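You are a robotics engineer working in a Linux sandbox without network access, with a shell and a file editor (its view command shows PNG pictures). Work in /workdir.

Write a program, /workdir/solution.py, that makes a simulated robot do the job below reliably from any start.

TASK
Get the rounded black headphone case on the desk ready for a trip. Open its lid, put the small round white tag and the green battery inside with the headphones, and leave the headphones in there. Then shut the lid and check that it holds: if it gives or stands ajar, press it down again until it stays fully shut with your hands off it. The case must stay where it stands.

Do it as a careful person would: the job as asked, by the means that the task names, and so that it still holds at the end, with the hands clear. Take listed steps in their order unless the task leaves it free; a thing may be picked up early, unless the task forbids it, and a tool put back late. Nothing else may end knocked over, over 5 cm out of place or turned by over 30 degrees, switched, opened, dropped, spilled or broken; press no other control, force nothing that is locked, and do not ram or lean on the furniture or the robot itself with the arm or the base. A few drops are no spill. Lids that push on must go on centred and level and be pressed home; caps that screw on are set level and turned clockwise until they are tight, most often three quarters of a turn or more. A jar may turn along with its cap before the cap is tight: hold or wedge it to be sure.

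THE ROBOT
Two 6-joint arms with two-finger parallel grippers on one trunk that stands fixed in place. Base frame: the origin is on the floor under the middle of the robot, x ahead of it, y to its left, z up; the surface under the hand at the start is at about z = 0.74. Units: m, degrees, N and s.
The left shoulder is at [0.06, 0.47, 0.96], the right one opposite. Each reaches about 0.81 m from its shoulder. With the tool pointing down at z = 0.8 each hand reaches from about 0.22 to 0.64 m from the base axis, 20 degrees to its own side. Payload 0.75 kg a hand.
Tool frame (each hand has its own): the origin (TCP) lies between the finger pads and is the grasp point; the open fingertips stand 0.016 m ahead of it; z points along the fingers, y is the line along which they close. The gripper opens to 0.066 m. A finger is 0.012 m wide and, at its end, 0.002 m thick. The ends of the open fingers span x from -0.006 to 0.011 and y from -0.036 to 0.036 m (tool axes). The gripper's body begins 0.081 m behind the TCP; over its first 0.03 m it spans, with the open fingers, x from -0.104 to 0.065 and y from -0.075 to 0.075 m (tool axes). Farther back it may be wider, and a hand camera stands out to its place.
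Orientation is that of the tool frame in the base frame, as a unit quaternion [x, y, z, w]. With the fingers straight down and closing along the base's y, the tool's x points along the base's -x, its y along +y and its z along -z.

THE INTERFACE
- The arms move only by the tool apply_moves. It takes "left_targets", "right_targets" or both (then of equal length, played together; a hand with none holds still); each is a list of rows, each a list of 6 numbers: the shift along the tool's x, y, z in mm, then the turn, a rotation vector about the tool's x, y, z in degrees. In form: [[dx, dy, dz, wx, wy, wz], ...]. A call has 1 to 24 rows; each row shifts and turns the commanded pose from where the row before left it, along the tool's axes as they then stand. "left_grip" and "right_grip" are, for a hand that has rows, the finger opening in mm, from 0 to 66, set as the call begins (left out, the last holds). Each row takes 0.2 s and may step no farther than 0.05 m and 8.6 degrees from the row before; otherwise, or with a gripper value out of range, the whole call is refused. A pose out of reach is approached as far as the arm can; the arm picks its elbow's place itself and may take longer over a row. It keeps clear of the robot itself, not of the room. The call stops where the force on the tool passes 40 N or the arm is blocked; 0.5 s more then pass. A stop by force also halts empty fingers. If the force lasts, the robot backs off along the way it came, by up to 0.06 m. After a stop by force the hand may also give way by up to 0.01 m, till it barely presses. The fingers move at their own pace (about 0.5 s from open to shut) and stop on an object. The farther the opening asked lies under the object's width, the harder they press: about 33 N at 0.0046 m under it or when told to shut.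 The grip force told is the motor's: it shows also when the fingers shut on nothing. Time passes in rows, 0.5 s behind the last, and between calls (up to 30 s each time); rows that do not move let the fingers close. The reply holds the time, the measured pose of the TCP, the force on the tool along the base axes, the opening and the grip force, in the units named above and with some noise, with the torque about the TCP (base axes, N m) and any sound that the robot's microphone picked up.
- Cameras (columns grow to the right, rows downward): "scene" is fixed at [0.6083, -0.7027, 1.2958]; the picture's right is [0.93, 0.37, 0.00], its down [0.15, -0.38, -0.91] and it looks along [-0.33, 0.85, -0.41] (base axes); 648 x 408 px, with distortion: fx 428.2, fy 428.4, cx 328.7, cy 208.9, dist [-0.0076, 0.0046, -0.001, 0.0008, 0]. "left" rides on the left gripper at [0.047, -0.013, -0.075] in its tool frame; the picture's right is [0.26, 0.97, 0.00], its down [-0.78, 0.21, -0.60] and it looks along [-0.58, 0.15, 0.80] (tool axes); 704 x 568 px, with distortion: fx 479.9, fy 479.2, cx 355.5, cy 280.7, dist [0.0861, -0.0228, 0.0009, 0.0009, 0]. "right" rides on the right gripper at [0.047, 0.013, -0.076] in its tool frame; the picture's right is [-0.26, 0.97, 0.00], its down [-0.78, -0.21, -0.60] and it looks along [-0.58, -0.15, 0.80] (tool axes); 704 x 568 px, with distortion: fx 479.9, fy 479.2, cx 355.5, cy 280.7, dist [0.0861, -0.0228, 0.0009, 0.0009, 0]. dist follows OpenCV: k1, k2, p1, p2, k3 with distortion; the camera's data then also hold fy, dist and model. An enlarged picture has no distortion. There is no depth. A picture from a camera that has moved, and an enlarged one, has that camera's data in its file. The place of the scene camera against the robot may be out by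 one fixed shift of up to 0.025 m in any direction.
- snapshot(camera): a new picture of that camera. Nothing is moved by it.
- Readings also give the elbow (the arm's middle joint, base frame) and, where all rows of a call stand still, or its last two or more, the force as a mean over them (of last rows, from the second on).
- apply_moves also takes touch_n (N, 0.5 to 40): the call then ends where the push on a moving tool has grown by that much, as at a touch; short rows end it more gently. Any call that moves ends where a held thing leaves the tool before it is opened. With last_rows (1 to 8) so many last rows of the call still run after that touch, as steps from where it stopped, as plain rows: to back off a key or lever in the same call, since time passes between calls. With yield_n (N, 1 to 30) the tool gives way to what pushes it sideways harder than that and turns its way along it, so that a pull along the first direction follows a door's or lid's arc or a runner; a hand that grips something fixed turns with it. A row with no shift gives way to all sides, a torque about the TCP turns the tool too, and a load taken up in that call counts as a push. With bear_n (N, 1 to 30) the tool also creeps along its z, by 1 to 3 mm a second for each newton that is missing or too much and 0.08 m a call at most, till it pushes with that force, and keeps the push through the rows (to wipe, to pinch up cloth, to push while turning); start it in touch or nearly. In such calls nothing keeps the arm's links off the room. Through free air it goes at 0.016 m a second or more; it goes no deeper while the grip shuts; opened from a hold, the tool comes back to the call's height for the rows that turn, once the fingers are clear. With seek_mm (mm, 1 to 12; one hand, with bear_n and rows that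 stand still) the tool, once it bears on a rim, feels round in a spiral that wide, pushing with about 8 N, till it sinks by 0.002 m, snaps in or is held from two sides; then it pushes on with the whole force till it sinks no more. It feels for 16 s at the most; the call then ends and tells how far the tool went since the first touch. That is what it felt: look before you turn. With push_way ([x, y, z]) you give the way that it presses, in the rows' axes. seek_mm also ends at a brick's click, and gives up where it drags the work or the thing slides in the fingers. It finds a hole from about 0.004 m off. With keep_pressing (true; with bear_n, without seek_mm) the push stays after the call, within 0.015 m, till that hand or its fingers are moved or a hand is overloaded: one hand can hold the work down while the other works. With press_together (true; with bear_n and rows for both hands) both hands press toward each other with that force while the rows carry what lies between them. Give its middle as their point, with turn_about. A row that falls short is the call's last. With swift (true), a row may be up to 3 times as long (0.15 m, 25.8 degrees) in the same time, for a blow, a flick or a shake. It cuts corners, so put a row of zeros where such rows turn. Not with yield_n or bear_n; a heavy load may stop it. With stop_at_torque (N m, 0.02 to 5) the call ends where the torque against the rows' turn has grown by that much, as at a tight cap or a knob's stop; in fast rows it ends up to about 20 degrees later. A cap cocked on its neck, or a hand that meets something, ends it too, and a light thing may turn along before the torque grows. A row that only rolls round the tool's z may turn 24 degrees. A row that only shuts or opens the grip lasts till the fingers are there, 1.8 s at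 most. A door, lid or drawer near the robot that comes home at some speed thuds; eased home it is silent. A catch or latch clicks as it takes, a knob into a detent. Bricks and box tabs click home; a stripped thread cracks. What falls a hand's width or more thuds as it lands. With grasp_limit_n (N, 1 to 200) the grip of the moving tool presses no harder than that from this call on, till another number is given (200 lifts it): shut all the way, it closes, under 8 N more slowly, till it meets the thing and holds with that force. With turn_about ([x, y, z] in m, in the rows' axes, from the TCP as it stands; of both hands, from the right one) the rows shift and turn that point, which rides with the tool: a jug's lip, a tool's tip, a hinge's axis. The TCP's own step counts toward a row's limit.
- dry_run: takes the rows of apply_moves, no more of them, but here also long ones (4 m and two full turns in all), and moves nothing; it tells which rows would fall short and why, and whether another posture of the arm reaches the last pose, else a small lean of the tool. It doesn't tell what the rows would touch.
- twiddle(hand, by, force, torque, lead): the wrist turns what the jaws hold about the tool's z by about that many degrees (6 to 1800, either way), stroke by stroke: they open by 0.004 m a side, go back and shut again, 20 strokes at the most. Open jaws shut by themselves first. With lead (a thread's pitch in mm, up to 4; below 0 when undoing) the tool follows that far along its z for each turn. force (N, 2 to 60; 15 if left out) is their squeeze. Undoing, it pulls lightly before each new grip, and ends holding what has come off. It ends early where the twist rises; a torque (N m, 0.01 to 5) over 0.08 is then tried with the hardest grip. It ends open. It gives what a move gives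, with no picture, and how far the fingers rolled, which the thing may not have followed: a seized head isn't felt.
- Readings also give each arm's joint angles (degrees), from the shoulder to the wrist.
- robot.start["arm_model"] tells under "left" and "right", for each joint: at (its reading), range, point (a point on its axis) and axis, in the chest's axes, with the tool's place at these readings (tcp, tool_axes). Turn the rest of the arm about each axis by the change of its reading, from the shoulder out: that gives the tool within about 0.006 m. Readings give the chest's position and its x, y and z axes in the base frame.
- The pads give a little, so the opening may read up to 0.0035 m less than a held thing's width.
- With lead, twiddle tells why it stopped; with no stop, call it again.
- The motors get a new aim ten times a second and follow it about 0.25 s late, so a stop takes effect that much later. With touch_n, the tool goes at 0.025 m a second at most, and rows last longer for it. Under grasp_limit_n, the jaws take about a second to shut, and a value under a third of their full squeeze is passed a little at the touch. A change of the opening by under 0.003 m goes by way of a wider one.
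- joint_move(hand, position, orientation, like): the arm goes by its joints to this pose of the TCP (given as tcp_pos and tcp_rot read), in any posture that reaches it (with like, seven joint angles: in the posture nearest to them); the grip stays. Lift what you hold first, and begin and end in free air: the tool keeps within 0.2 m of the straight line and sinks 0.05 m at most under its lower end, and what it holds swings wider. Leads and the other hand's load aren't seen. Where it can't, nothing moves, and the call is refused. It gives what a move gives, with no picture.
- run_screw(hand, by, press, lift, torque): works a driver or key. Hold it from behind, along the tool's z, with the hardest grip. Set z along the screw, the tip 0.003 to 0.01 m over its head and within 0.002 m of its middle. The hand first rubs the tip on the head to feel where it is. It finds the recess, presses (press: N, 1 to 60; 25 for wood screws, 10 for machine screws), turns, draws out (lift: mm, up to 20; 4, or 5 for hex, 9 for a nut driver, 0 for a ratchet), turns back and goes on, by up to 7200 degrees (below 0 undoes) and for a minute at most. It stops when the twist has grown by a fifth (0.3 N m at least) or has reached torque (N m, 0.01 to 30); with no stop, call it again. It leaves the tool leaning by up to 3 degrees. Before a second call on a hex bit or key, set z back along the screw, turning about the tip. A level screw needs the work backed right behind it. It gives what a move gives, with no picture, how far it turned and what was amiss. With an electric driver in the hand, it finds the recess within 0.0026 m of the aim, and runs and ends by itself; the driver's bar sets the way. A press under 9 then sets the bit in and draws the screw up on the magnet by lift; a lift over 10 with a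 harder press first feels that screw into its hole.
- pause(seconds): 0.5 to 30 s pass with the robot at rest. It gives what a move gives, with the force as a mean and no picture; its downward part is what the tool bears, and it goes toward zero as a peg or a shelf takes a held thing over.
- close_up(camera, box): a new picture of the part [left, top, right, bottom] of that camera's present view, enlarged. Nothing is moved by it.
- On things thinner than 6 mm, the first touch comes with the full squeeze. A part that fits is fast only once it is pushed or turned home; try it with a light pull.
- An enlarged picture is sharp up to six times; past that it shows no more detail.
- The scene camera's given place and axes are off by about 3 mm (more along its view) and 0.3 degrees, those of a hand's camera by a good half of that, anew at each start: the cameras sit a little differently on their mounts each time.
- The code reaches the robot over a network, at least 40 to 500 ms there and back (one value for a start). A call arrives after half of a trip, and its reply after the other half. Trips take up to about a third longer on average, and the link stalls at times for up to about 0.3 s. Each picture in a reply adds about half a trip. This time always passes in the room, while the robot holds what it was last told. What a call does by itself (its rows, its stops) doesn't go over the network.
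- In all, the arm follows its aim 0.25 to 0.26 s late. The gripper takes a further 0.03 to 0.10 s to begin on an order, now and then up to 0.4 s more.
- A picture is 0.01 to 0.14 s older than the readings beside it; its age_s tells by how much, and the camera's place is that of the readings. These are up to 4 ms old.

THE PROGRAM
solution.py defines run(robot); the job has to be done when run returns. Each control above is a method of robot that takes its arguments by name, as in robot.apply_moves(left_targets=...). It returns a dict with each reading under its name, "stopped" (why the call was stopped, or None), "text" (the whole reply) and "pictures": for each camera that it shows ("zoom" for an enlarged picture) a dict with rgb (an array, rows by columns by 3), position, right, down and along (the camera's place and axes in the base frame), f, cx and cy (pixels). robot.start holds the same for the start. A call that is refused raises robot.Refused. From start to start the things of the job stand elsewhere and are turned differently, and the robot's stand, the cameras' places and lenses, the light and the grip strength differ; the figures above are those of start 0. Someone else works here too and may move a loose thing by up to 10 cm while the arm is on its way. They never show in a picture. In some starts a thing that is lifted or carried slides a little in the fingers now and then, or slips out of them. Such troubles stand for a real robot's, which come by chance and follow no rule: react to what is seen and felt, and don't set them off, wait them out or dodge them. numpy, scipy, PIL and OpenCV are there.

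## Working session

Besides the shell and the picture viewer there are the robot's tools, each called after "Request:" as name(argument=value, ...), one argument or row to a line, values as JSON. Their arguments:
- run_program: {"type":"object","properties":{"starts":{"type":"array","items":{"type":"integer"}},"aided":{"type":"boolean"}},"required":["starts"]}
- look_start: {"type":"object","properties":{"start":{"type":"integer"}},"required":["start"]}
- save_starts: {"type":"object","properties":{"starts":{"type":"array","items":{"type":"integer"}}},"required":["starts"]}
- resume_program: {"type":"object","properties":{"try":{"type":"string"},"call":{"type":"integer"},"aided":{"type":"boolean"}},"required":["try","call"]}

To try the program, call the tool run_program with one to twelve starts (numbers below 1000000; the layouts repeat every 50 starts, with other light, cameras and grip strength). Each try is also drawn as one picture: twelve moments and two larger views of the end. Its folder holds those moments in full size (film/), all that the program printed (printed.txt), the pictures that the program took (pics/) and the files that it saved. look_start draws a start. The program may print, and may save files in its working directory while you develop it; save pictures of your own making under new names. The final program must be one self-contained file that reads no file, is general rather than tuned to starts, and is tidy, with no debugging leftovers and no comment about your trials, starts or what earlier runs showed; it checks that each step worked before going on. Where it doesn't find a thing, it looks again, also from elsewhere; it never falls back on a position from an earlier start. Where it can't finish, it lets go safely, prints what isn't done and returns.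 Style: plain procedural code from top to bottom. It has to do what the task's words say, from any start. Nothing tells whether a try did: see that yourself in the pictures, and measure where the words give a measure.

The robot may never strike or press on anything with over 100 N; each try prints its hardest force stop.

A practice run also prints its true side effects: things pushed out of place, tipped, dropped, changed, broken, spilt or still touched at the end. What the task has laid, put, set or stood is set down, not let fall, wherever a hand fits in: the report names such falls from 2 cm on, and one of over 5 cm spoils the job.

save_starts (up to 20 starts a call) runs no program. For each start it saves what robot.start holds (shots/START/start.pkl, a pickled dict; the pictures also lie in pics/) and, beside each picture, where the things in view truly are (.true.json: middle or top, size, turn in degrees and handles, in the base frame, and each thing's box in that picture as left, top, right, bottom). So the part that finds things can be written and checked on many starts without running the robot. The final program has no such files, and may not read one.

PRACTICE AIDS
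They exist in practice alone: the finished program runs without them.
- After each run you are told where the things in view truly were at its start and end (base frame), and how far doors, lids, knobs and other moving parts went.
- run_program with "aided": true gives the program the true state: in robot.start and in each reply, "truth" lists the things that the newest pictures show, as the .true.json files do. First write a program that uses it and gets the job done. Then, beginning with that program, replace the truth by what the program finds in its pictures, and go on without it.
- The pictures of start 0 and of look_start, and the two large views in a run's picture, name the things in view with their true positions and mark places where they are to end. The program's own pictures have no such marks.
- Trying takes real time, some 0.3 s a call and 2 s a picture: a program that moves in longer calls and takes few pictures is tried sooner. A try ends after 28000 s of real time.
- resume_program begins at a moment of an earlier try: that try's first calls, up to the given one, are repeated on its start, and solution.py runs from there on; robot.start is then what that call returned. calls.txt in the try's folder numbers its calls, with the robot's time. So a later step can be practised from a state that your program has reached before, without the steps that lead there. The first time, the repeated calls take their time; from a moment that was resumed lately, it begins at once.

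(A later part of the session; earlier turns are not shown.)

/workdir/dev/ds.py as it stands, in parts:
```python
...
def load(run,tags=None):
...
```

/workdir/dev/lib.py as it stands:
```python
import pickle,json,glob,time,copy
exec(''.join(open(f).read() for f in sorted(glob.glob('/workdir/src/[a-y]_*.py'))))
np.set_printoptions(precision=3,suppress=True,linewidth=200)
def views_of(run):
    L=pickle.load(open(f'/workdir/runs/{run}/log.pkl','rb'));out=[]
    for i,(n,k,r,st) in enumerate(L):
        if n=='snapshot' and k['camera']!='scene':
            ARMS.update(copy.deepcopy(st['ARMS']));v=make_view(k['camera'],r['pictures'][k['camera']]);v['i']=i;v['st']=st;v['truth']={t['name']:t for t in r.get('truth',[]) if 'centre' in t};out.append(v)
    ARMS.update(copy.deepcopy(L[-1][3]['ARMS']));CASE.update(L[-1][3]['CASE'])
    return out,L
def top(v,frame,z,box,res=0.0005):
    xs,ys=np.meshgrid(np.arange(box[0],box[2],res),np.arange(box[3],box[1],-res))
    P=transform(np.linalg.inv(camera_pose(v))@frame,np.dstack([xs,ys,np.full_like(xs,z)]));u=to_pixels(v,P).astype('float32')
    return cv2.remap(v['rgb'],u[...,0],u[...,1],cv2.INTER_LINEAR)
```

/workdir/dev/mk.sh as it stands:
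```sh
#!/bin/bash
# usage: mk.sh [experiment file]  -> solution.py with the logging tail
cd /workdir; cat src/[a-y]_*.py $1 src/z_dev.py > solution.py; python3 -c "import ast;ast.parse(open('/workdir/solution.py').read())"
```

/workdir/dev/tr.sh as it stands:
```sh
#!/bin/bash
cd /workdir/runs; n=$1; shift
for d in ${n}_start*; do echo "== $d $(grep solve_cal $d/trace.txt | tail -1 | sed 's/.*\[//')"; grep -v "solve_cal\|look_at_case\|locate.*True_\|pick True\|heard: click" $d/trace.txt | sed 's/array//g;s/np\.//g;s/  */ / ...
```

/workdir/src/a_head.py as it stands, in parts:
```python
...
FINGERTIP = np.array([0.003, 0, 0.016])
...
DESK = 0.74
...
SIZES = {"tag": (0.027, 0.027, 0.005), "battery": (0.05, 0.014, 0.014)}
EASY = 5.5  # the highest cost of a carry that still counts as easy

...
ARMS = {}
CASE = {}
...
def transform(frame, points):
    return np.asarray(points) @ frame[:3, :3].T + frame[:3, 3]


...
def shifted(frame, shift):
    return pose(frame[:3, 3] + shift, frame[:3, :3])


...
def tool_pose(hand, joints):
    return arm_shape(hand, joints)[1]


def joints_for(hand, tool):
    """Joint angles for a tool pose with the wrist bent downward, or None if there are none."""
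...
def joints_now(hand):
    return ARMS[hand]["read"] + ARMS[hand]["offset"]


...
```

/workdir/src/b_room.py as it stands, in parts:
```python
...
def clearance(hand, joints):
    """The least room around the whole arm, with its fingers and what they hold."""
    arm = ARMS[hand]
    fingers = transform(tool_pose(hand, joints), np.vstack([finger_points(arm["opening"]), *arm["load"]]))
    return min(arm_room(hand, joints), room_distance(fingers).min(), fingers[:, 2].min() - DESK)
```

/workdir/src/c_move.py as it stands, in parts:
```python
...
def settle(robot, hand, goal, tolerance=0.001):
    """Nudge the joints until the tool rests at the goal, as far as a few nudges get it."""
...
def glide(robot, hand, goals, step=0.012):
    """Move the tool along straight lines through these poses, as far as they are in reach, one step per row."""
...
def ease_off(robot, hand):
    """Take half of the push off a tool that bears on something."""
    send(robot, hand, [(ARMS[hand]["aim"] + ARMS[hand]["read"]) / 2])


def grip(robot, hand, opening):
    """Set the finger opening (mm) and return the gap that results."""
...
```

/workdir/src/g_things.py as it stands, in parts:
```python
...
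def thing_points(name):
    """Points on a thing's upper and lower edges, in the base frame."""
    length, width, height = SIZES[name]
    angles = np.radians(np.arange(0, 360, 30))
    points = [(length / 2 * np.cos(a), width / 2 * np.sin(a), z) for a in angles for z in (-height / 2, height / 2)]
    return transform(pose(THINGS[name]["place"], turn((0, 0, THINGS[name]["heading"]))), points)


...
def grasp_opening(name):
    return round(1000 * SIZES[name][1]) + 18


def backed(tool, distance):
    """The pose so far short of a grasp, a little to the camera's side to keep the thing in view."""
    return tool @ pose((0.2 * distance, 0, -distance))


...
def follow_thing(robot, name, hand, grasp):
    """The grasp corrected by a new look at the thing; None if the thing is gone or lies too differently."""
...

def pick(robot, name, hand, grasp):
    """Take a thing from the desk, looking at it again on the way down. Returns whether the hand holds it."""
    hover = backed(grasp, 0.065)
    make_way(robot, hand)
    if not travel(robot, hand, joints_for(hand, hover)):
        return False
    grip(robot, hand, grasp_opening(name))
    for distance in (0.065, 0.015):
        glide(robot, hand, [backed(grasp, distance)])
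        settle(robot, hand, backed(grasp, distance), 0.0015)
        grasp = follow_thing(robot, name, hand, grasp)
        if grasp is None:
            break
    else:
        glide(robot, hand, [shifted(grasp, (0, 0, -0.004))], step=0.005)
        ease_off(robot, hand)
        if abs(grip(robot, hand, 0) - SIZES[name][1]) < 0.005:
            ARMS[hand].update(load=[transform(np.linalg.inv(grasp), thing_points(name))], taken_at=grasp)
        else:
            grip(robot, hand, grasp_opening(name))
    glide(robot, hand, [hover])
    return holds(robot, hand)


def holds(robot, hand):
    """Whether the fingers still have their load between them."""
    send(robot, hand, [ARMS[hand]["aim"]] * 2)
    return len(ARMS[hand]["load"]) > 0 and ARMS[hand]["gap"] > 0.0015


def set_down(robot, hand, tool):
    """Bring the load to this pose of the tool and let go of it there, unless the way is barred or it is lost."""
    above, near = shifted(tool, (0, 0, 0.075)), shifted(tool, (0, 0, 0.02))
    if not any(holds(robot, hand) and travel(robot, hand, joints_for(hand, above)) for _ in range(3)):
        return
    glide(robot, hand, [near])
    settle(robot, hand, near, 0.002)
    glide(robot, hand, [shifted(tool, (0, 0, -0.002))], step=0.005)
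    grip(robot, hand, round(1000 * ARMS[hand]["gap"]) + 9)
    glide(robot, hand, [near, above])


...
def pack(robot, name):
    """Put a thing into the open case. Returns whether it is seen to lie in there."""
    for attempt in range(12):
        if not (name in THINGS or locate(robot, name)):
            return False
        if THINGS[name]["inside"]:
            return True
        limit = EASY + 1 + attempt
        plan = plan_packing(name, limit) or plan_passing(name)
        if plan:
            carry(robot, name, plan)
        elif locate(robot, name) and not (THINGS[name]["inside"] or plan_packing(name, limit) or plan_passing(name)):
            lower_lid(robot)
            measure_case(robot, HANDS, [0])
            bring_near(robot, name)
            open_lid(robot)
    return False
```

Request:
run_program(
  starts=[2,17,19,27,29],
  aided=true,
)

```text
start 2: the program ran to its end; ended at 314 s after 175 calls; force stops 0; side effects: none; picture: runs/019_start2/film.png
truly, at the start (base frame, m): headphone case lid middle [0.561, -0.03, 0.816], turned to -0.0 degrees (shut 0.0, open 115.0); plastic token middle [0.428, -0.037, 0.742], turned -82.0 degrees; rechargeable battery middle [0.362, -0.036, 0.747], turned 135.0 degrees
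truly, at the end (base frame, m): headphone case lid middle [0.564, -0.024, 0.816], turned to -0.0 degrees (shut 0.0, open 115.0); laptop lid middle [0.49, 0.405, 0.805], turned to 24.4 degrees (shut 0.0, open 130.0); laptop trackpad middle [0.412, 0.4, 0.751], slid to -0.0 (shut 0.0, open 0.001); drum volume knob middle [0.382, -0.536, 0.804], turned to 180.0 degrees (shut 0.0, open 270.0); drum power switch middle [0.371, -0.569, 0.797], slid to 0.0 (shut 0.0, open 0.016); left mouse button middle [0.479, -0.452, 0.768], slid to -0.0 (shut 0.0, open 0.001); computer mouse middle [0.452, -0.466, 0.76], turned -89.0 degrees; laptop middle [0.478, 0.404, 0.746], turned 8.0 degrees; mouse wheel middle [0.484, -0.465, 0.763], turned to -0.0 degrees (shut 0.0, open 360.0); right mouse button middle [0.48, -0.482, 0.767], slid to -0.0 (shut 0.0, open 0.001); laptop enter key middle [0.525, 0.287, 0.751], slid to -0.0 (shut 0.0, open 0.001); drum voice button middle [0.361, -0.613, 0.791], slid to -0.0 (shut 0.0, open 0.002); drum reverb knob middle [0.513, -0.538, 0.804], turned to 90.0 degrees (shut 0.0, open 270.0); drum mute button middle [0.389, -0.614, 0.791], slid to -0.0 (shut 0.0, open 0.002); drum delay knob middle [0.551, -0.541, 0.804], turned to 90.0 degrees (shut 0.0, open 270.0); drum fill button middle [0.388, -0.642, 0.788], slid to -0.0 (shut 0.0, open 0.002)
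truly, parts that move: headphone case lid turns from 0 (shut) to 115 (open) degrees: -0 at the start, -0 to 115 on the way, -0 at the end; laptop lid turns from 0 (shut) to 130 (open) degrees: 24.4 at the start, 24.4 to 24.4 on the way, 24.4 at the end; laptop trackpad slides from 0 (shut) to 1 (open) mm: -0 at the start, -0 to -0 on the way, -0 at the end; laptop enter key slides from 0 (shut) to 1 (open) mm: -0 at the start, -0 to -0 on the way, -0 at the end; curved monitor turns from -3 (shut) to 14 (open) degrees: 0 at the start, 0 to 0 on the way, 0 at the end; laptop power key slides from 0 (shut) to 1 (open) mm: -0 at the start, -0 to -0 on the way, -0 at the end; laptop space bar slides from 0 (shut) to 1 (open) mm: -0 at the start, -0 to -0 on the way, -0 at the end; left mouse button slides from 0 (shut) to 1 (open) mm: -0 at the start, -0 to -0 on the way, -0 at the end
The tag and the battery are packed and the lid is shut.

start 17: the program ran to its end; ended at 402 s after 227 calls; force stops 0; side effects: key tag was dropped, not set down; picture: runs/019_start17/film.png
truly, at the start (base frame, m): headphone case lid middle [0.561, -0.081, 0.816], turned to -0.0 degrees (shut 0.0, open 115.0); plastic token middle [0.44, 0.124, 0.742], turned -88.0 degrees; rechargeable battery middle [0.358, -0.097, 0.747], turned 172.0 degrees; headphone case middle [0.56, -0.08, 0.763], turned 0.0 degrees
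truly, at the end (base frame, m): headphone case lid middle [0.564, -0.073, 0.816], turned to -0.0 degrees (shut 0.0, open 115.0); laptop lid middle [0.49, 0.355, 0.805], turned to 24.4 degrees (shut 0.0, open 130.0); laptop trackpad middle [0.412, 0.35, 0.751], slid to -0.0 (shut 0.0, open 0.001); laptop space bar middle [0.48, 0.354, 0.751], slid to -0.0 (shut 0.0, open 0.001); laptop middle [0.478, 0.354, 0.746], turned 8.0 degrees; drum volume knob middle [0.381, -0.586, 0.804], turned to 180.0 degrees (shut 0.0, open 270.0); left mouse button middle [0.479, -0.502, 0.768], slid to -0.0 (shut 0.0, open 0.001); laptop enter key middle [0.525, 0.237, 0.751], slid to -0.0 (shut 0.0, open 0.001); computer mouse middle [0.452, -0.516, 0.76], turned -89.0 degrees; drum power switch middle [0.371, -0.619, 0.797], slid to 0.0 (shut 0.0, open 0.016); drum accent knob middle [0.475, -0.586, 0.804], turned to 90.0 degrees (shut 0.0, open 270.0)
truly, parts that move: headphone case lid turns from 0 (shut) to 115 (open) degrees: -0 at the start, -0 to 115 on the way, -0 at the end; laptop lid turns from 0 (shut) to 130 (open) degrees: 24.4 at the start, 24.4 to 24.4 on the way, 24.4 at the end; laptop trackpad slides from 0 (shut) to 1 (open) mm: -0 at the start, -0 to -0 on the way, -0 at the end; laptop space bar slides from 0 (shut) to 1 (open) mm: -0 at the start, -0 to -0 on the way, -0 at the end; laptop enter key slides from 0 (shut) to 1 (open) mm: -0 at the start, -0 to -0 on the way, -0 at the end; curved monitor turns from -3 (shut) to 14 (open) degrees: 0 at the start, 0 to 0 on the way, 0 at the end; left mouse button slides from 0 (shut) to 1 (open) mm: -0 at the start, -0 to -0 on the way, -0 at the end; interface line knob turns from 0 (shut) to 270 (open) degrees: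 100 at the start, 100 to 100 on the way, 100 at the end
The tag and the battery are packed and the lid is shut.

start 19: the program ran to its end; ended at 384 s after 200 calls; force stops 0; side effects: none; picture: runs/019_start19/film.png
truly, at the start (base frame, m): headphone case lid middle [0.561, -0.03, 0.816], turned to -0.0 degrees (shut 0.0, open 115.0); plastic token middle [0.463, 0.159, 0.742], turned 167.0 degrees; rechargeable battery middle [0.331, 0.03, 0.747], turned -126.0 degrees; laptop lid middle [0.49, 0.405, 0.805], turned to 24.4 degrees (shut 0.0, open 130.0); laptop enter key middle [0.525, 0.287, 0.751], slid to -0.0 (shut 0.0, open 0.001)
truly, at the end (base frame, m): headphone case lid middle [0.563, -0.031, 0.816], turned to -0.0 degrees (shut 0.0, open 115.0); laptop lid middle [0.49, 0.405, 0.805], turned to 24.4 degrees (shut 0.0, open 130.0); laptop trackpad middle [0.412, 0.4, 0.751], slid to -0.0 (shut 0.0, open 0.001); drum volume knob middle [0.382, -0.536, 0.804], turned to 180.0 degrees (shut 0.0, open 270.0); drum power switch middle [0.371, -0.569, 0.797], slid to 0.0 (shut 0.0, open 0.016); laptop space bar middle [0.48, 0.404, 0.751], slid to -0.0 (shut 0.0, open 0.001); computer mouse middle [0.452, -0.466, 0.76], turned -89.0 degrees; left mouse button middle [0.479, -0.452, 0.768], slid to -0.0 (shut 0.0, open 0.001); laptop middle [0.478, 0.404, 0.746], turned 8.0 degrees; mouse wheel middle [0.484, -0.465, 0.763], turned to -0.0 degrees (shut 0.0, open 360.0); right mouse button middle [0.48, -0.482, 0.767], slid to -0.0 (shut 0.0, open 0.001); laptop enter key middle [0.525, 0.287, 0.751], slid to -0.0 (shut 0.0, open 0.001); drum voice button middle [0.361, -0.613, 0.791], slid to -0.0 (shut 0.0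, open 0.002); drum reverb knob middle [0.513, -0.538, 0.804], turned to 90.0 degrees (shut 0.0, open 270.0); drum mute button middle [0.389, -0.614, 0.791], slid to -0.0 (shut 0.0, open 0.002); drum load button middle [0.36, -0.64, 0.788], slid to -0.0 (shut 0.0, open 0.002)
truly, parts that move: headphone case lid turns from 0 (shut) to 115 (open) degrees: -0 at the start, -0 to 115 on the way, -0 at the end; laptop lid turns from 0 (shut) to 130 (open) degrees: 24.4 at the start, 24.4 to 24.4 on the way, 24.4 at the end; laptop enter key slides from 0 (shut) to 1 (open) mm: -0 at the start, -0 to -0 on the way, -0 at the end; laptop trackpad slides from 0 (shut) to 1 (open) mm: -0 at the start, -0 to -0 on the way, -0 at the end; laptop space bar slides from 0 (shut) to 1 (open) mm: -0 at the start, -0 to -0 on the way, -0 at the end; curved monitor turns from -3 (shut) to 14 (open) degrees: 0 at the start, 0 to 0 on the way, 0 at the end; laptop power key slides from 0 (shut) to 1 (open) mm: -0 at the start, -0 to -0 on the way, -0 at the end; interface line knob turns from 0 (shut) to 270 (open) degrees: 100 at the start, 100 to 100 on the way, 100 at the end
The tag and the battery are packed and the lid is shut.

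start 27: the program ran to its end; ended at 307 s after 173 calls; force stops 0; side effects: none; picture: runs/019_start27/film.png
truly, at the start (base frame, m): headphone case lid middle [0.511, -0.081, 0.816], turned to -0.0 degrees (shut 0.0, open 115.0); plastic token middle [0.349, 0.13, 0.742], turned 89.0 degrees; rechargeable battery middle [0.281, -0.089, 0.747], turned -99.0 degrees; laptop lid middle [0.44, 0.355, 0.805], turned to 24.4 degrees (shut 0.0, open 130.0); laptop enter key middle [0.475, 0.237, 0.751], slid to -0.0 (shut 0.0, open 0.001); curved monitor middle [0.715, -0.021, 1.043], turned to 0.0 degrees (shut -3.0, open 14.0); headphone case middle [0.51, -0.08, 0.763], turned 0.0 degrees; laptop trackpad middle [0.362, 0.35, 0.751], slid to -0.0 (shut 0.0, open 0.001)
truly, at the end (base frame, m): headphone case lid middle [0.513, -0.078, 0.816], turned to -0.0 degrees (shut 0.0, open 115.0); laptop lid middle [0.44, 0.355, 0.805], turned to 24.4 degrees (shut 0.0, open 130.0); laptop trackpad middle [0.362, 0.35, 0.751], slid to -0.0 (shut 0.0, open 0.001); laptop space bar middle [0.43, 0.354, 0.751], slid to -0.0 (shut 0.0, open 0.001); laptop middle [0.428, 0.354, 0.746], turned 8.0 degrees; laptop enter key middle [0.475, 0.237, 0.751], slid to -0.0 (shut 0.0, open 0.001); drum volume knob middle [0.331, -0.586, 0.804], turned to 180.0 degrees (shut 0.0, open 270.0); left mouse button middle [0.429, -0.502, 0.768], slid to -0.0 (shut 0.0, open 0.001); computer mouse middle [0.402, -0.516, 0.76], turned -89.0 degrees; drum swing knob middle [0.387, -0.583, 0.804], turned to 90.0 degrees (shut 0.0, open 270.0); kick tune knob middle [0.379, -0.622, 0.8], turned to 135.0 degrees (shut 0.0, open 270.0); drum reverb knob middle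 [0.463, -0.588, 0.804], turned to 90.0 degrees (shut 0.0, open 270.0); kick decay knob middle [0.377, -0.648, 0.798], turned to 150.0 degrees (shut 0.0, open 270.0)
truly, parts that move: headphone case lid turns from 0 (shut) to 115 (open) degrees: -0 at the start, -0 to 115 on the way, -0 at the end; laptop lid turns from 0 (shut) to 130 (open) degrees: 24.4 at the start, 24.4 to 24.4 on the way, 24.4 at the end; laptop enter key slides from 0 (shut) to 1 (open) mm: -0 at the start, -0 to -0 on the way, -0 at the end; curved monitor turns from -3 (shut) to 14 (open) degrees: 0 at the start, 0 to 0 on the way, 0 at the end; laptop trackpad slides from 0 (shut) to 1 (open) mm: -0 at the start, -0 to -0 on the way, -0 at the end; laptop space bar slides from 0 (shut) to 1 (open) mm: -0 at the start, -0 to -0 on the way, -0 at the end; left mouse button slides from 0 (shut) to 1 (open) mm: -0 at the start, -0 to -0 on the way, -0 at the end; laptop power key slides from 0 (shut) to 1 (open) mm: -0 at the start, -0 to -0 on the way, -0 at the end
The tag and the battery are packed and the lid is shut.

start 29: the program ran to its end; ended at 325 s after 166 calls; force stops 0; side effects: none; picture: runs/019_start29/film.png
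truly, at the start (base frame, m): headphone case lid middle [0.561, 0.02, 0.816], turned to -0.0 degrees (shut 0.0, open 115.0); plastic token middle [0.436, 0.075, 0.742], turned 29.0 degrees; rechargeable battery middle [0.368, 0.074, 0.747], turned -89.0 degrees
truly, at the end (base frame, m): headphone case lid middle [0.564, 0.017, 0.816], turned to -0.0 degrees (shut 0.0, open 115.0); drum power switch middle [0.371, -0.519, 0.797], slid to 0.0 (shut 0.0, open 0.016); drum swing knob middle [0.437, -0.483, 0.804], turned to 90.0 degrees (shut 0.0, open 270.0); laptop trackpad middle [0.412, 0.45, 0.751], slid to -0.0 (shut 0.0, open 0.001); computer mouse middle [0.452, -0.416, 0.76], turned -89.0 degrees; laptop lid middle [0.49, 0.455, 0.805], turned to 24.4 degrees (shut 0.0, open 130.0); left mouse button middle [0.479, -0.402, 0.768], slid to -0.0 (shut 0.0, open 0.001); drum accent knob middle [0.475, -0.486, 0.804], turned to 90.0 degrees (shut 0.0, open 270.0); drum voice button middle [0.361, -0.563, 0.791], slid to -0.0 (shut 0.0, open 0.002); right mouse button middle [0.48, -0.432, 0.767], slid to -0.0 (shut 0.0, open 0.001); mouse wheel middle [0.484, -0.415, 0.763], turned to -0.0 degrees (shut 0.0, open 360.0); drum mute button middle [0.389, -0.564, 0.791], slid to -0.0 (shut 0.0, open 0.002); drum load button middle [0.36, -0.59, 0.788], slid to -0.0 (shut 0.0, open 0.002); drum reverb knob middle [0.513, -0.488, 0.804], turned to 90.0 degrees (shut 0.0, open 270.0); laptop space bar middle [0.48, 0.454, 0.751], slid to -0.0 (shut 0.0, open 0.001); drum fill button middle [0.388, -0.592, 0.788], slid to -0.0 (shut 0.0, open 0.002)
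truly, parts that move: headphone case lid turns from 0 (shut) to 115 (open) degrees: -0 at the start, -0 to 115 on the way, -0 at the end; laptop trackpad slides from 0 (shut) to 1 (open) mm: -0 at the start, -0 to -0 on the way, -0 at the end; laptop lid turns from 0 (shut) to 130 (open) degrees: 24.4 at the start, 24.4 to 24.4 on the way, 24.4 at the end; laptop space bar slides from 0 (shut) to 1 (open) mm: -0 at the start, -0 to -0 on the way, -0 at the end; laptop enter key slides from 0 (shut) to 1 (open) mm: -0 at the start, -0 to -0 on the way, -0 at the end; curved monitor turns from -3 (shut) to 14 (open) degrees: 0 at the start, 0 to 0 on the way, 0 at the end; monitor input button slides from 0 (shut) to 2 (open) mm: -0 at the start, -0 to -0 on the way, -0 at the end; left mouse button slides from 0 (shut) to 1 (open) mm: -0 at the start, -0 to -0 on the way, -0 at the end
The tag and the battery are packed and the lid is shut.
```

```bash
cd /workdir; dev/tr.sh 019
```

```text
== 019_start17 550.6 -83.6  -0.4]
#32 P tag None;#32 P tag [-119 205] left 24>24 to [-182 126];f None;#43 pick False 0.0452;#48 locate tag [-97, 131], False;#48 carry [-97, 131], False;#48 P tag None;#48 P tag [-97 131] left 24>24 to [-183 80];f [ 1.5 -0.4];f [ 0.4 -1.8];g251 z2.5;g343 z3.9;#77 locate tag [-185, 85], False;#77 carry [-185, 85], False;#77 P tag [-185 85] right 12>22 to [11 39];#77 P bat [-205 -15] right 12>22 to [ 3 27];#113 P tag [-187 80] right 12>22 to [ 3 26];f [-0.6 1.3];f [0.9 0.2];g254 z4.0;g346 z6.7;#146 carry [-5, 21], True_;#146 P bat [-207 -20] right 12>22 to [ 4 27];f [4. 5.];f [1. 2.8];g128 z3.4; [call 161 carry g pick stopped in row 2 right hand: the held thing left the tool;#161 pick False 0.0;#166 locate bat [-242, -20], False_;#166 carry [-242, -20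], False_;#166 P bat [-242 -20] right 12>22 to [ 4 28];f [-6. 1.8];f [-0.7 0.6];g129 z2.9;g246 z10.0;#192 carry [ 3, 30], True_;
== 019_start19 555.7 -28.2   0.4]
#32 P tag None;#32 P tag [-101 190] left 12>12 to [-184 -14];f [ 3. -4.1];f [-0.5 -0.7];g256 z-2.0;g351 z-1.7;#63 locate tag [-180, -19], False;#63 carry [-180, -19], False;#63 P tag [-180 -19] right 0>30 to [ 1 26];#63 P bat [-233 61] right 12>32 to [ 4 28];#100 P tag [-180 -20] right 0>30 to [ 1 26];f [0. 0.1];f [ 0.3 -0.6];g252 z0.6;g344 z6.6;#137 carry [-4, 24], True_;#137 P bat [-234 60] right 12>30 to [ 2 29];f [-2.9 2.4];f [-0.2 -0.7];g126 z0.7;g215 z9.3;#165 carry [-4, 22], True_;
== 019_start2 551.1 -35.4  -0.6]
#32 P tag [-132 -5] right 12>31 to [17 27];#32 P bat [-200 -6] right 12>32 to [ 4 28];#64 P tag [-135 -12] right 12>31 to [ 2 27];f [0.2 1.3];f [ 1. -0.3];g255 z0.8;g357 z4.2;#98 carry [-1, 23], True_;#98 P bat [-203 -14] right 12>31 to [ 3 29];f None;#107 pick False 0.032;#112 locate bat [-195, -7], False_;#112 carry [-195, -7], False_;#112 P bat [-195 -7] right 12>31 to [ 3 29];f [1.5 3.2];f [0. 0.6];g129 z1.1;g22 z17.0;#140 carry [ 4, 23], True_;
== 019_start27 507.1 -78.    0.4]
#32 P tag [-162 209] right 24>24 to [ 0 29];#32 P bat [-234 -9] right 12>12 to [ 0 28];#72 P tag [-163 205] right 24>24 to [ 0 29];f [1.6 1.5];f [0.6 0.8];g252 z1.2;g342 z7.8;#110 carry [-2, 24], True_;#110 P bat [-235 -13] right 24>24 to [ 5 28];f [-7.2 1. ];f [-0.9 0.4];g125 z0.7;g22 z11.0;#138 carry [-4, 25], True_;
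== 019_start29 564.6  18.3  -0.2]
#32 P tag [-124 55] left 12>29 to [15 13];#35 locate bat [-194, 53], False;#35 P bat [-194 53] left 15>24 to [ 3 23];#71 P tag [-125 54] left 12>29 to [16 13];f [-0.3 -0.3];f [-0.9 -0.1];g256 z-0.3;g347 z6.5;#104 carry [14, 13], True_;#104 P bat [-196 53] left 26>26 to [ 5 22];f [-0.1 -0. ];f [0.9 0.3];g126 z0.8;g218 z12.1;#131 carry [-4, 29], True_;
```

```bash
cd /workdir/dev; cat > t12.py <<'E'
exec(open('lib.py').read())
import sys
L=pickle.load(open(f'/workdir/runs/{sys.argv[1]}/log.pkl','rb'));last={}
for i,(n,k,r,st) in enumerate(L):
    for t in r.get('truth',[]):
        if t['name'] in('plastic token','rechargeable battery') and 'centre' in t:
            v=(t['centre'],t.get('tilt'))
            if last.get(t['name'])!=v:print(i,round(r['time_s']),t['name'][:7],*v);last[t['name']]=v
a,b=map(int,sys.argv[2:4])
for i in range(a,b):
    n,k,r,st=L[i]
    if n!='apply_moves':continue
    h='left' if 'left_targets' in k else 'right';A=st['ARMS'][h];T=tool_pose(h,A['read']+A['offset'])
    print(i,st['stack'][-4:-1],len(k[h+'_targets']),k.get(h+'_grip'),r[h+'_finger_gap'],((transform(T,FINGERTIP)-[*st['CASE']['place'][:2],DESK])*1e3).round().astype(int),np.round(r[h+'_force']).astype(int))
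E
python3 t12.py 019_start17 158 190; grep -c . ../runs/019_start17/calls.txt; ls ../runs/019_start17
```

```text
0 0 plastic [0.44, 0.124, 0.742] 0
0 0 recharg [0.358, -0.097, 0.747] 0
34 63 plastic [0.463, 0.05, 0.742] 0
61 97 plastic [0.461, 0.048, 0.743] 1
62 99 plastic [0.429, 0.081, 0.791] 1
65 102 plastic [0.372, 0.006, 0.817] 1
66 104 plastic [0.369, 0.006, 0.761] 1
67 105 plastic [0.37, 0.007, 0.758] 1
68 106 plastic [0.372, 0.006, 0.759] 1
69 108 plastic [0.373, 0.004, 0.743] 0
70 110 plastic [0.373, 0.004, 0.742] 0
132 224 plastic [0.373, 0.006, 0.743] 1
133 226 plastic [0.356, -0.024, 0.791] 1
134 227 plastic [0.355, -0.025, 0.791] 1
136 231 plastic [0.555, -0.055, 0.817] 9
137 232 plastic [0.555, -0.056, 0.763] 10
138 233 plastic [0.557, -0.056, 0.766] 10
139 235 plastic [0.557, -0.055, 0.747] 1
140 236 plastic [0.557, -0.055, 0.746] 0
141 238 plastic [0.557, -0.056, 0.746] 0
159 263 recharg [0.358, -0.096, 0.747] 6
160 265 recharg [0.324, -0.092, 0.749] 33
161 265 recharg [0.321, -0.097, 0.747] 79
179 292 recharg [0.321, -0.097, 0.747] 78
180 294 recharg [0.347, -0.114, 0.804] 78
182 296 recharg [0.347, -0.114, 0.805] 78
183 300 recharg [0.554, -0.057, 0.832] 78
184 302 recharg [0.553, -0.057, 0.777] 78
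185 303 plastic [0.558, -0.055, 0.747] 1
185 303 recharg [0.554, -0.056, 0.758] 78
186 306 plastic [0.554, -0.055, 0.746] 0
186 306 recharg [0.558, -0.05, 0.756] 146
187 308 plastic [0.554, -0.056, 0.815] 0
187 308 recharg [0.557, -0.052, 0.825] 146
188 309 plastic [0.554, -0.056, 0.816] 0
189 310 plastic [0.554, -0.056, 0.746] 0
189 310 recharg [0.557, -0.052, 0.756] 146
207 360 plastic [0.554, -0.057, 0.746] 0
215 380 plastic [0.556, -0.056, 0.746] 0
215 380 recharg [0.559, -0.051, 0.756] 146
216 382 plastic [0.556, -0.055, 0.746] 0
158 ['g', 'pick', 'ease_off'] 1 None 0.0325 [-199   -8    5] [-13 -14   9]
159 ['pick', 'g', 'grip'] 3 0 0.0128 [-199   -8    5] [-6 -6  6]
160 ['pick', 'glide', 'drive'] 6 None 0.0 [-200   -5    5] [ 8 11 -7]
161 ['g', 'pick', 'holds'] 2 None 0.0 [-212  -44   59] [4 4 2]
162 ['carry', 'let_go', 'holds'] 2 None 0.0 [-212  -44   59] [3 4 1]
163 ['let_go', 'g', 'grip'] 3 66 0.0657 [-212  -44   59] [0 0 1]
164 ['g', 'travel', 'drive'] 11 None 0.0657 [-212  -45   59] [ 1 -1 -8]
165 ['locate', 'view_from', 'take_view'] 1 None 0.0657 [-271   -1  219] [-1 -1 -7]
167 ['g', 'travel', 'drive'] 18 None 0.0657 [-271   -1  221] [2 4 5]
168 ['pick', 'g', 'grip'] 3 32 0.0317 [-223  -34   64] [-2 -2  4]
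169 ['pick', 'glide', 'drive'] 1 None 0.0317 [-224  -35   62] [-4 -4  5]
170 ['g', 'follow_thing', 'take_view'] 1 None 0.0317 [-224  -34   62] [-4 -4  3]
172 ['pick', 'glide', 'drive'] 5 None 0.0317 [-223  -33   63] [3 2 5]
173 ['g', 'pick', 'settle'] 2 None 0.0317 [-245  -20   17] [-3 -4  4]
174 ['g', 'pick', 'settle'] 2 None 0.0317 [-247  -20   13] [ 3  2 -5]
175 ['g', 'follow_thing', 'take_view'] 1 None 0.0317 [-245  -19   16] [ 4  2 -5]
177 ['pick', 'glide', 'drive'] 5 None 0.0317 [-245  -19   16] [ 4 -2 19]
178 ['g', 'pick', 'ease_off'] 1 None 0.0317 [-249  -16    4] [ 0 -3 10]
179 ['pick', 'g', 'grip'] 3 0 0.0129 [-249  -16    4] [ 1 -1  8]
180 ['pick', 'glide', 'drive'] 6 None 0.0129 [-249  -16    4] [ -1  -1 -10]
181 ['g', 'pick', 'holds'] 2 None 0.0129 [-223  -34   60] [-1  0 -9]
182 ['set_down', '<genexpr>', 'holds'] 2 None 0.0129 [-223  -34   62] [-1  1 -8]
183 ['g', 'travel', 'drive'] 16 None 0.0129 [-223  -34   62] [-21 -16   1]
184 ['set_down', 'glide', 'drive'] 5 None 0.0129 [ 4 27 91] [4 3 5]
185 ['set_down', 'glide', 'drive'] 5 None 0.0129 [ 3 28 36] [5 2 6]
186 ['set_down', 'g', 'grip'] 3 22 0.0246 [ 3 29 17] [-20 -17   5]
187 ['set_down', 'glide', 'drive'] 8 None 0.0245 [ 2 29 12] [-1 -1 -8]
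188 ['carry', 'let_go', 'holds'] 2 None 0.0245 [ 1 26 80] [ 0  0 -8]
189 ['let_go', 'g', 'grip'] 3 66 0.066 [ 2 27 82] [-4 -2 -7]
227
calls.txt
film
film.png
log.pkl
pics
printed.txt
solution.py
trace.txt
```

```bash
cd /workdir; python3 - <<'E'
p='src/g_things.py';s=open(p).read()
s=s.replace('''    grip(robot, hand, round(1000 * ARMS[hand]["gap"]) + 9)
    glide(robot, hand, [near, above])
''','''    opening = round(1000 * ARMS[hand]["gap"]) + 9
    grip(robot, hand, opening)
    if opening < CLEAR_OF_ALL - 3:
        glide(robot, hand, [shifted(tool, (0, 0, 0.005))], step=0.005)
        grip(robot, hand, CLEAR_OF_ALL)
    glide(robot, hand, [near, above])
''')
s=s.replace('''def pick(robot''','''def lifted(hand, grasp):
    """Where to lift a thing to: upward and away from the desk's edge, or else back the way the hand came."""
    inward = np.clip(CASE["place"][0] - 0.19 - grasp[0, 3], 0, 0.03)
    for tool in (shifted(grasp, (inward, 0, 0.06)), shifted(grasp, (0, 0, 0.06))):
        joints = joints_for(hand, tool)
        if joints is not None and np.abs(joints - joints_now(hand)).max() < 40 and clearance(hand, joints) > 0.015:
            return tool
    return backed(grasp, 0.065)


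def pick(robot''')
old=s[s.index('    for distance in (0.065, 0.015):'):s.index('def holds(')]
new='''    for distance in (0.065, 0.015):
        glide(robot, hand, [backed(grasp, distance)])
        settle(robot, hand, backed(grasp, distance), 0.0015)
        grasp = follow_thing(robot, name, hand, grasp)
        if grasp is None:
            glide(robot, hand, [hover])
            return False
    glide(robot, hand, [shifted(grasp, (0, 0, -0.004))], step=0.005)
    ease_off(robot, hand)
    if abs(grip(robot, hand, 0) - SIZES[name][1]) > 0.005:
        grip(robot, hand, grasp_opening(name))
        glide(robot, hand, [hover])
        return False
    ARMS[hand].update(load=[transform(np.linalg.inv(grasp), thing_points(name))], taken_at=grasp)
    glide(robot, hand, [lifted(hand, grasp)], step=0.009)
    return holds(robot, hand)


'''
s=s.replace(old,new).replace("EASY + 1 + attempt","EASY + attempt")
open(p,'w').write(s)
p='src/a_head.py';s=open(p).read()
s=s.replace("EASY = 5.5 ","CLEAR_OF_ALL = 36  # a finger opening (mm) in which neither of them can stay wedged\nEASY = 6.5 ");open(p,'w').write(s)
E
dev/mk.sh; cd dev; cat > t13.py <<'E'
exec(open('lib.py').read())
import sys
for d in sorted(sum([glob.glob(f'/workdir/runs/{n}_start*') for n in sys.argv[1:]],[])):
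    L=pickle.load(open(d+'/log.pkl','rb'));c0=None;ph={}
    for i,(n,k,r,st) in enumerate(L):
        for t in r.get('truth',[]):
            if t['name']=='headphone case' and 'centre' in t:
                c=np.r_[np.array(t['centre'][:2])*1e3,t['yaw']]
                if c0 is None:c0=c
                if st:
                    p=[x for x in ('lift_lid','swing_lid_open','pack','lower_lid','press_lid') if x in st['stack']]
                    if p:ph[p[0]]=(c-c0).round().astype(int).tolist()
    print(d[14:],*[f'{k[:5]}{v}' for k,v in ph.items()])
E
python3 t13.py 017 018 019
```

```text
017_start0 lift_[-1, 3, 1] swing[1, 5, -1] pack[0, 4, -1] lower[1, 3, -1] press[2, 5, -1]
018_start1 lift_[0, 3, 0] swing[1, 4, -1] pack[0, 4, -2] lower[0, 4, -2] press[2, 5, -1]
018_start14 lift_[1, -1, 0] swing[2, -2, -1] pack[3, -1, -1] lower[3, -2, -1] press[4, -1, -1]
018_start17
018_start3 lift_[0, 1, 0] swing[2, 1, -1] pack[1, 1, -1] lower[1, 0, -1] press[2, 1, -1]
018_start4 lift_[-2, 5, -1] swing[0, 6, -2] pack[-1, 7, -2] lower[-1, 7, -2] press[1, 7, -2]
018_start8 lift_[0, 1, 0] swing[2, 3, -2] pack[2, 3, -2] lower[2, 2, -2] press[4, 3, -2]
019_start17 lift_[0, 6, -1] swing[1, 7, -2] pack[0, 6, -2] lower[0, 6, -2] press[3, 7, -1]
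019_start19 lift_[0, 0, 0] swing[1, 2, -1] pack[1, 2, -1] lower[1, -1, -2] press[2, 0, -2]
019_start2 lift_[0, 4, 0] swing[2, 7, -2] pack[1, 7, -2] lower[1, 6, -3] press[2, 6, -2]
019_start27 lift_[-1, 2, 1] swing[0, 3, 0] pack[0, 3, 0] lower[0, 1, -1] press[2, 2, -1]
019_start29 lift_[0, 2, 1] swing[2, 1, -1] pack[2, 1, -1] lower[1, -3, -2] press[2, -2, -2]
```

```bash
cd /workdir/runs; for d in 006_start0 007_start0 008_start0 009_start0 010_start0 011_start0; do echo "== $d"; grep -i "lid\|click\|heard" $d/printed.txt | cut -c1-150 | head -14; done; cd ../dev; python3 - <<'E'
import pickle
L=pickle.load(open('/workdir/runs/019_start29/log.pkl','rb'))
for i,(n,k,r,st) in enumerate(L):
    if 'heard' in r['text']: print(i,st['stack'][-4:],[k for k in r if not k.startswith(('left','right'))],repr(r.get('heard')))
E
```

```text
== 006_start0
    [('headphone case lid', [0.511, -0.03, 0.816], -0.0, None, None), ('plastic token', [0.272, 0.057, 0.742], None, -100.0, 0), ('rechargeable batter
    [('headphone case lid', [0.511, -0.03, 0.816], -0.0, None, None), ('plastic token', [0.272, 0.057, 0.742], None, -100.0, 0), ('rechargeable batter
    [('headphone case lid', [0.511, -0.03, 0.816], -0.0, None, None), ('plastic token', [0.272, 0.057, 0.742], None, -100.0, 0), ('rechargeable batter
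    [('headphone case lid', [0.509, -0.032, 0.816], 0.1, None, None), ('plastic token', [0.272, 0.057, 0.742], None, -100.0, 0), ('rechargeable batter
    [('headphone case lid', [0.506, -0.03, 0.821], 0.6, None, None), ('plastic token', [0.272, 0.057, 0.742], None, -100.0, 0), ('rechargeable battery
    [('headphone case lid', [0.503, -0.018, 0.839], 12.7, None, None), ('plastic token', [0.272, 0.057, 0.742], None, -100.0, 0), ('rechargeable batte
    [('headphone case lid', [0.504, 0.015, 0.879], 38.7, None, None), ('plastic token', [0.272, 0.057, 0.742], None, -100.0, 0), ('rechargeable batter
    [('headphone case lid', [0.506, 0.037, 0.891], 53.1, None, None), ('plastic token', [0.272, 0.057, 0.742], None, -100.0, 0), ('rechargeable batter
    [('headphone case lid', [0.506, 0.037, 0.891], 53.1, None, None), ('plastic token', [0.272, 0.057, 0.742], None, -100.0, 0), ('rechargeable batter
    [('headphone case lid', [0.506, 0.038, 0.887], 46.2, None, None), ('plastic token', [0.272, 0.057, 0.742], None, -100.0, 0), ('rechargeable batter
    [('headphone case lid', [0.506, 0.038, 0.887], 46.1, None, None), ('plastic token', [0.272, 0.057, 0.742], None, -100.0, 0), ('rechargeable batter
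== 007_start0
    [(' case lid', [0.506, 0.037, 0.891], 52.6, None, None), ('tic token', [0.272, 0.057, 0.742], None, -100.0, 0), ('hone case', None, None, 2.0, Non
[{'name': 'headphone case lid', 'centre': [0.506, 0.037, 0.891], 'handles': [[0.508, -0.053, 0.968]], 'moves': 'turns', 'axis': [-1.0, -0.03, 0.01], '
open right t 24.7 p [ 0.5091 -0.0648  0.9789] err mm [ 0.2 -0.6  0.7] rot err [-0.2 -0.1  0.1] F [-9.9, -8.1, -1.3] gap 0.0595 gf 0.1 q [37.8, 55.9, 0
    [(' case lid', [0.507, -0.029, 0.816], -0.0, None, None), ('tic token', [0.272, 0.057, 0.742], None, -100.0, 0), ('hone case', None, None, 2.0, No
    [(' case lid', [0.507, -0.029, 0.816], -0.0, None, None), ('tic token', [0.272, 0.057, 0.742], None, -100.0, 0), ('hone case', None, None, 2.0, No
    [(' case lid', [0.507, -0.029, 0.816], -0.0, None, None), ('tic token', [0.272, 0.057, 0.742], None, -100.0, 0), ('hone case', None, None, 2.0, No
    [(' case lid', [0.507, -0.029, 0.816], -0.0, None, None), ('tic token', [0.272, 0.057, 0.742], None, -100.0, 0), ('hone case', None, None, 2.0, No
    [(' case lid', [0.507, -0.029, 0.816], -0.0, None, None), ('tic token', [0.272, 0.057, 0.742], None, -100.0, 0), ('hone case', None, None, 2.0, No
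== 008_start0
    lid -0.0 [[0.51, -0.147, 0.791]] piv [0.51, 0.078, 0.786] case [0.51, -0.03, 0.763] 0.0 0
    lid -0.0 [[0.51, -0.147, 0.791]] piv [0.51, 0.078, 0.786] case [0.51, -0.03, 0.763] 0.0 0
    lid -0.0 [[0.51, -0.147, 0.791]] piv [0.51, 0.078, 0.786] case [0.51, -0.03, 0.763] 0.0 0
    lid -0.0 [[0.51, -0.146, 0.791]] piv [0.51, 0.079, 0.786] case [0.51, -0.03, 0.763] 0.0 0
    lid -0.0 [[0.51, -0.146, 0.791]] piv [0.51, 0.079, 0.786] case [0.51, -0.03, 0.763] 0.0 0
== 009_start0
    lid -0.0 [[0.51, -0.146, 0.791]] piv [0.51, 0.079, 0.786] case [0.51, -0.03, 0.763] 0.0 0
    lid -0.0 [[0.51, -0.146, 0.791]] piv [0.51, 0.079, 0.786] case [0.51, -0.03, 0.763] 0.0 0
    lid 0.1 [[0.509, -0.146, 0.792]] piv [0.51, 0.079, 0.786] case [0.51, -0.03, 0.763] 0.0 0
    lid 0.5 [[0.509, -0.146, 0.794]] piv [0.51, 0.079, 0.786] case [0.51, -0.029, 0.764] 0.0 0
    lid 0.5 [[0.508, -0.144, 0.8]] piv [0.51, 0.081, 0.785] case [0.509, -0.028, 0.766] -1.0 2
    lid 0.5 [[0.509, -0.141, 0.807]] piv [0.51, 0.082, 0.784] case [0.509, -0.027, 0.769] 0.0 4
    lid 0.5 [[0.509, -0.139, 0.815]] piv [0.51, 0.084, 0.783] case [0.509, -0.026, 0.772] 0.0 6
    lid 0.5 [[0.51, -0.135, 0.824]] piv [0.51, 0.086, 0.782] case [0.51, -0.025, 0.776] 0.0 9
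    lid 0.5 [[0.509, -0.13, 0.835]] piv [0.51, 0.088, 0.78] case [0.51, -0.023, 0.78] 0.0 12
    lid 0.5 [[0.516, -0.1, 0.854]] piv [0.509, 0.111, 0.776] case [0.513, 0.001, 0.789] 2.0 19
    lid 0.4 [[0.503, -0.076, 0.848]] piv [0.512, 0.137, 0.777] case [0.507, 0.026, 0.786] -3.0 17
    lid 0.4 [[0.5, -0.06, 0.867]] piv [0.513, 0.145, 0.775] case [0.507, 0.036, 0.795] -3.0 23
    lid 0.3 [[0.501, -0.04, 0.89]] piv [0.513, 0.15, 0.77] case [0.507, 0.045, 0.806] -3.0 31
    lid 0.3 [[0.503, -0.018, 0.91]] piv [0.513, 0.154, 0.766] case [0.508, 0.055, 0.815] -3.0 38
== 010_start0
    lid -0.0 [[0.51, -0.146, 0.791]] piv [0.51, 0.079, 0.786] case [0.51, -0.03, 0.763] 0.0 0
    lid 9.3 [[0.511, -0.141, 0.827]] piv [0.51, 0.08, 0.786] case [0.511, -0.028, 0.763] 0.0 0
    lid 14.5 [[0.512, -0.135, 0.847]] piv [0.51, 0.082, 0.786] case [0.511, -0.027, 0.763] 0.0 0
    lid 21.7 [[0.512, -0.125, 0.874]] piv [0.51, 0.083, 0.786] case [0.511, -0.026, 0.763] 1.0 0
    lid 33.1 [[0.511, -0.103, 0.913]] piv [0.51, 0.083, 0.786] case [0.511, -0.026, 0.763] 0.0 0
    lid 48.5 [[0.511, -0.063, 0.958]] piv [0.51, 0.083, 0.786] case [0.511, -0.026, 0.763] 0.0 0
    lid 58.4 [[0.511, -0.031, 0.98]] piv [0.51, 0.083, 0.786] case [0.511, -0.026, 0.763] 0.0 0
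    lid 69.8 [[0.511, 0.01, 0.999]] piv [0.51, 0.083, 0.786] case [0.511, -0.026, 0.763] 0.0 0
    lid 73.8 [[0.511, 0.025, 1.004]] piv [0.51, 0.083, 0.786] case [0.511, -0.026, 0.763] 0.0 0
    lid 77.7 [[0.511, 0.04, 1.007]] piv [0.51, 0.083, 0.786] case [0.511, -0.026, 0.763] 0.0 0
    lid 81.2 [[0.51, 0.053, 1.009]] piv [0.51, 0.083, 0.786] case [0.511, -0.026, 0.763] 0.0 0
    lid 84.7 [[0.51, 0.067, 1.011]] piv [0.51, 0.083, 0.786] case [0.511, -0.026, 0.763] 0.0 0
    lid 88.3 [[0.51, 0.081, 1.011]] piv [0.51, 0.083, 0.786] case [0.511, -0.026, 0.763] 0.0 0
== 011_start0
    lid 63.0 [[0.511, -0.015, 0.989]] piv [0.51, 0.083, 0.786] case [0.511, -0.026, 0.763] 0.0 0
    lid 63.3 [[0.511, -0.014, 0.989]] piv [0.51, 0.083, 0.786] case [0.511, -0.026, 0.763] 0.0 0
    lid 76.1 [[0.51, 0.033, 1.006]] piv [0.51, 0.083, 0.786] case [0.511, -0.026, 0.763] 0.0 0
    lid 76.1 [[0.51, 0.033, 1.006]] piv [0.51, 0.083, 0.786] case [0.511, -0.026, 0.763] 0.0 0
    lid 83.9 [[0.51, 0.063, 1.011]] piv [0.51, 0.083, 0.786] case [0.511, -0.026, 0.763] 0.0 0
    lid 83.9 [[0.51, 0.064, 1.011]] piv [0.51, 0.083, 0.786] case [0.511, -0.026, 0.763] 0.0 0
    lid 91.3 [[0.51, 0.093, 1.011]] piv [0.51, 0.083, 0.786] case [0.511, -0.026, 0.763] 0.0 0
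    lid 91.4 [[0.51, 0.093, 1.011]] piv [0.51, 0.083, 0.786] case [0.511, -0.026, 0.763] 0.0 0
    lid 115.0 [[0.509, 0.182, 0.988]] piv [0.51, 0.083, 0.786] case [0.511, -0.026, 0.763] 0.0 0
    lid 115.0 [[0.509, 0.182, 0.988]] piv [0.51, 0.083, 0.786] case [0.511, -0.026, 0.763] 0.0 0
    lid 115.0 [[0.509, 0.182, 0.988]] piv [0.51, 0.083, 0.786] case [0.511, -0.026, 0.763] 0.0 0
    lid 115.0 [[0.509, 0.182, 0.988]] piv [0.51, 0.083, 0.786] case [0.511, -0.026, 0.763] 0.0 0
    lid 115.0 [[0.509, 0.182, 0.988]] piv [0.51, 0.083, 0.786] case [0.511, -0.026, 0.763] 0.0 0
    lid 115.0 [[0.509, 0.182, 0.988]] piv [0.51, 0.083, 0.786] case [0.511, -0.026, 0.763] 0.0 0
145 ['withdraw', 'glide', 'drive', 'send'] ['stopped', 'text', 'time_s', 'chest position', 'chest axes', 'heard', 'truth', 'pictures'] 'click'
```

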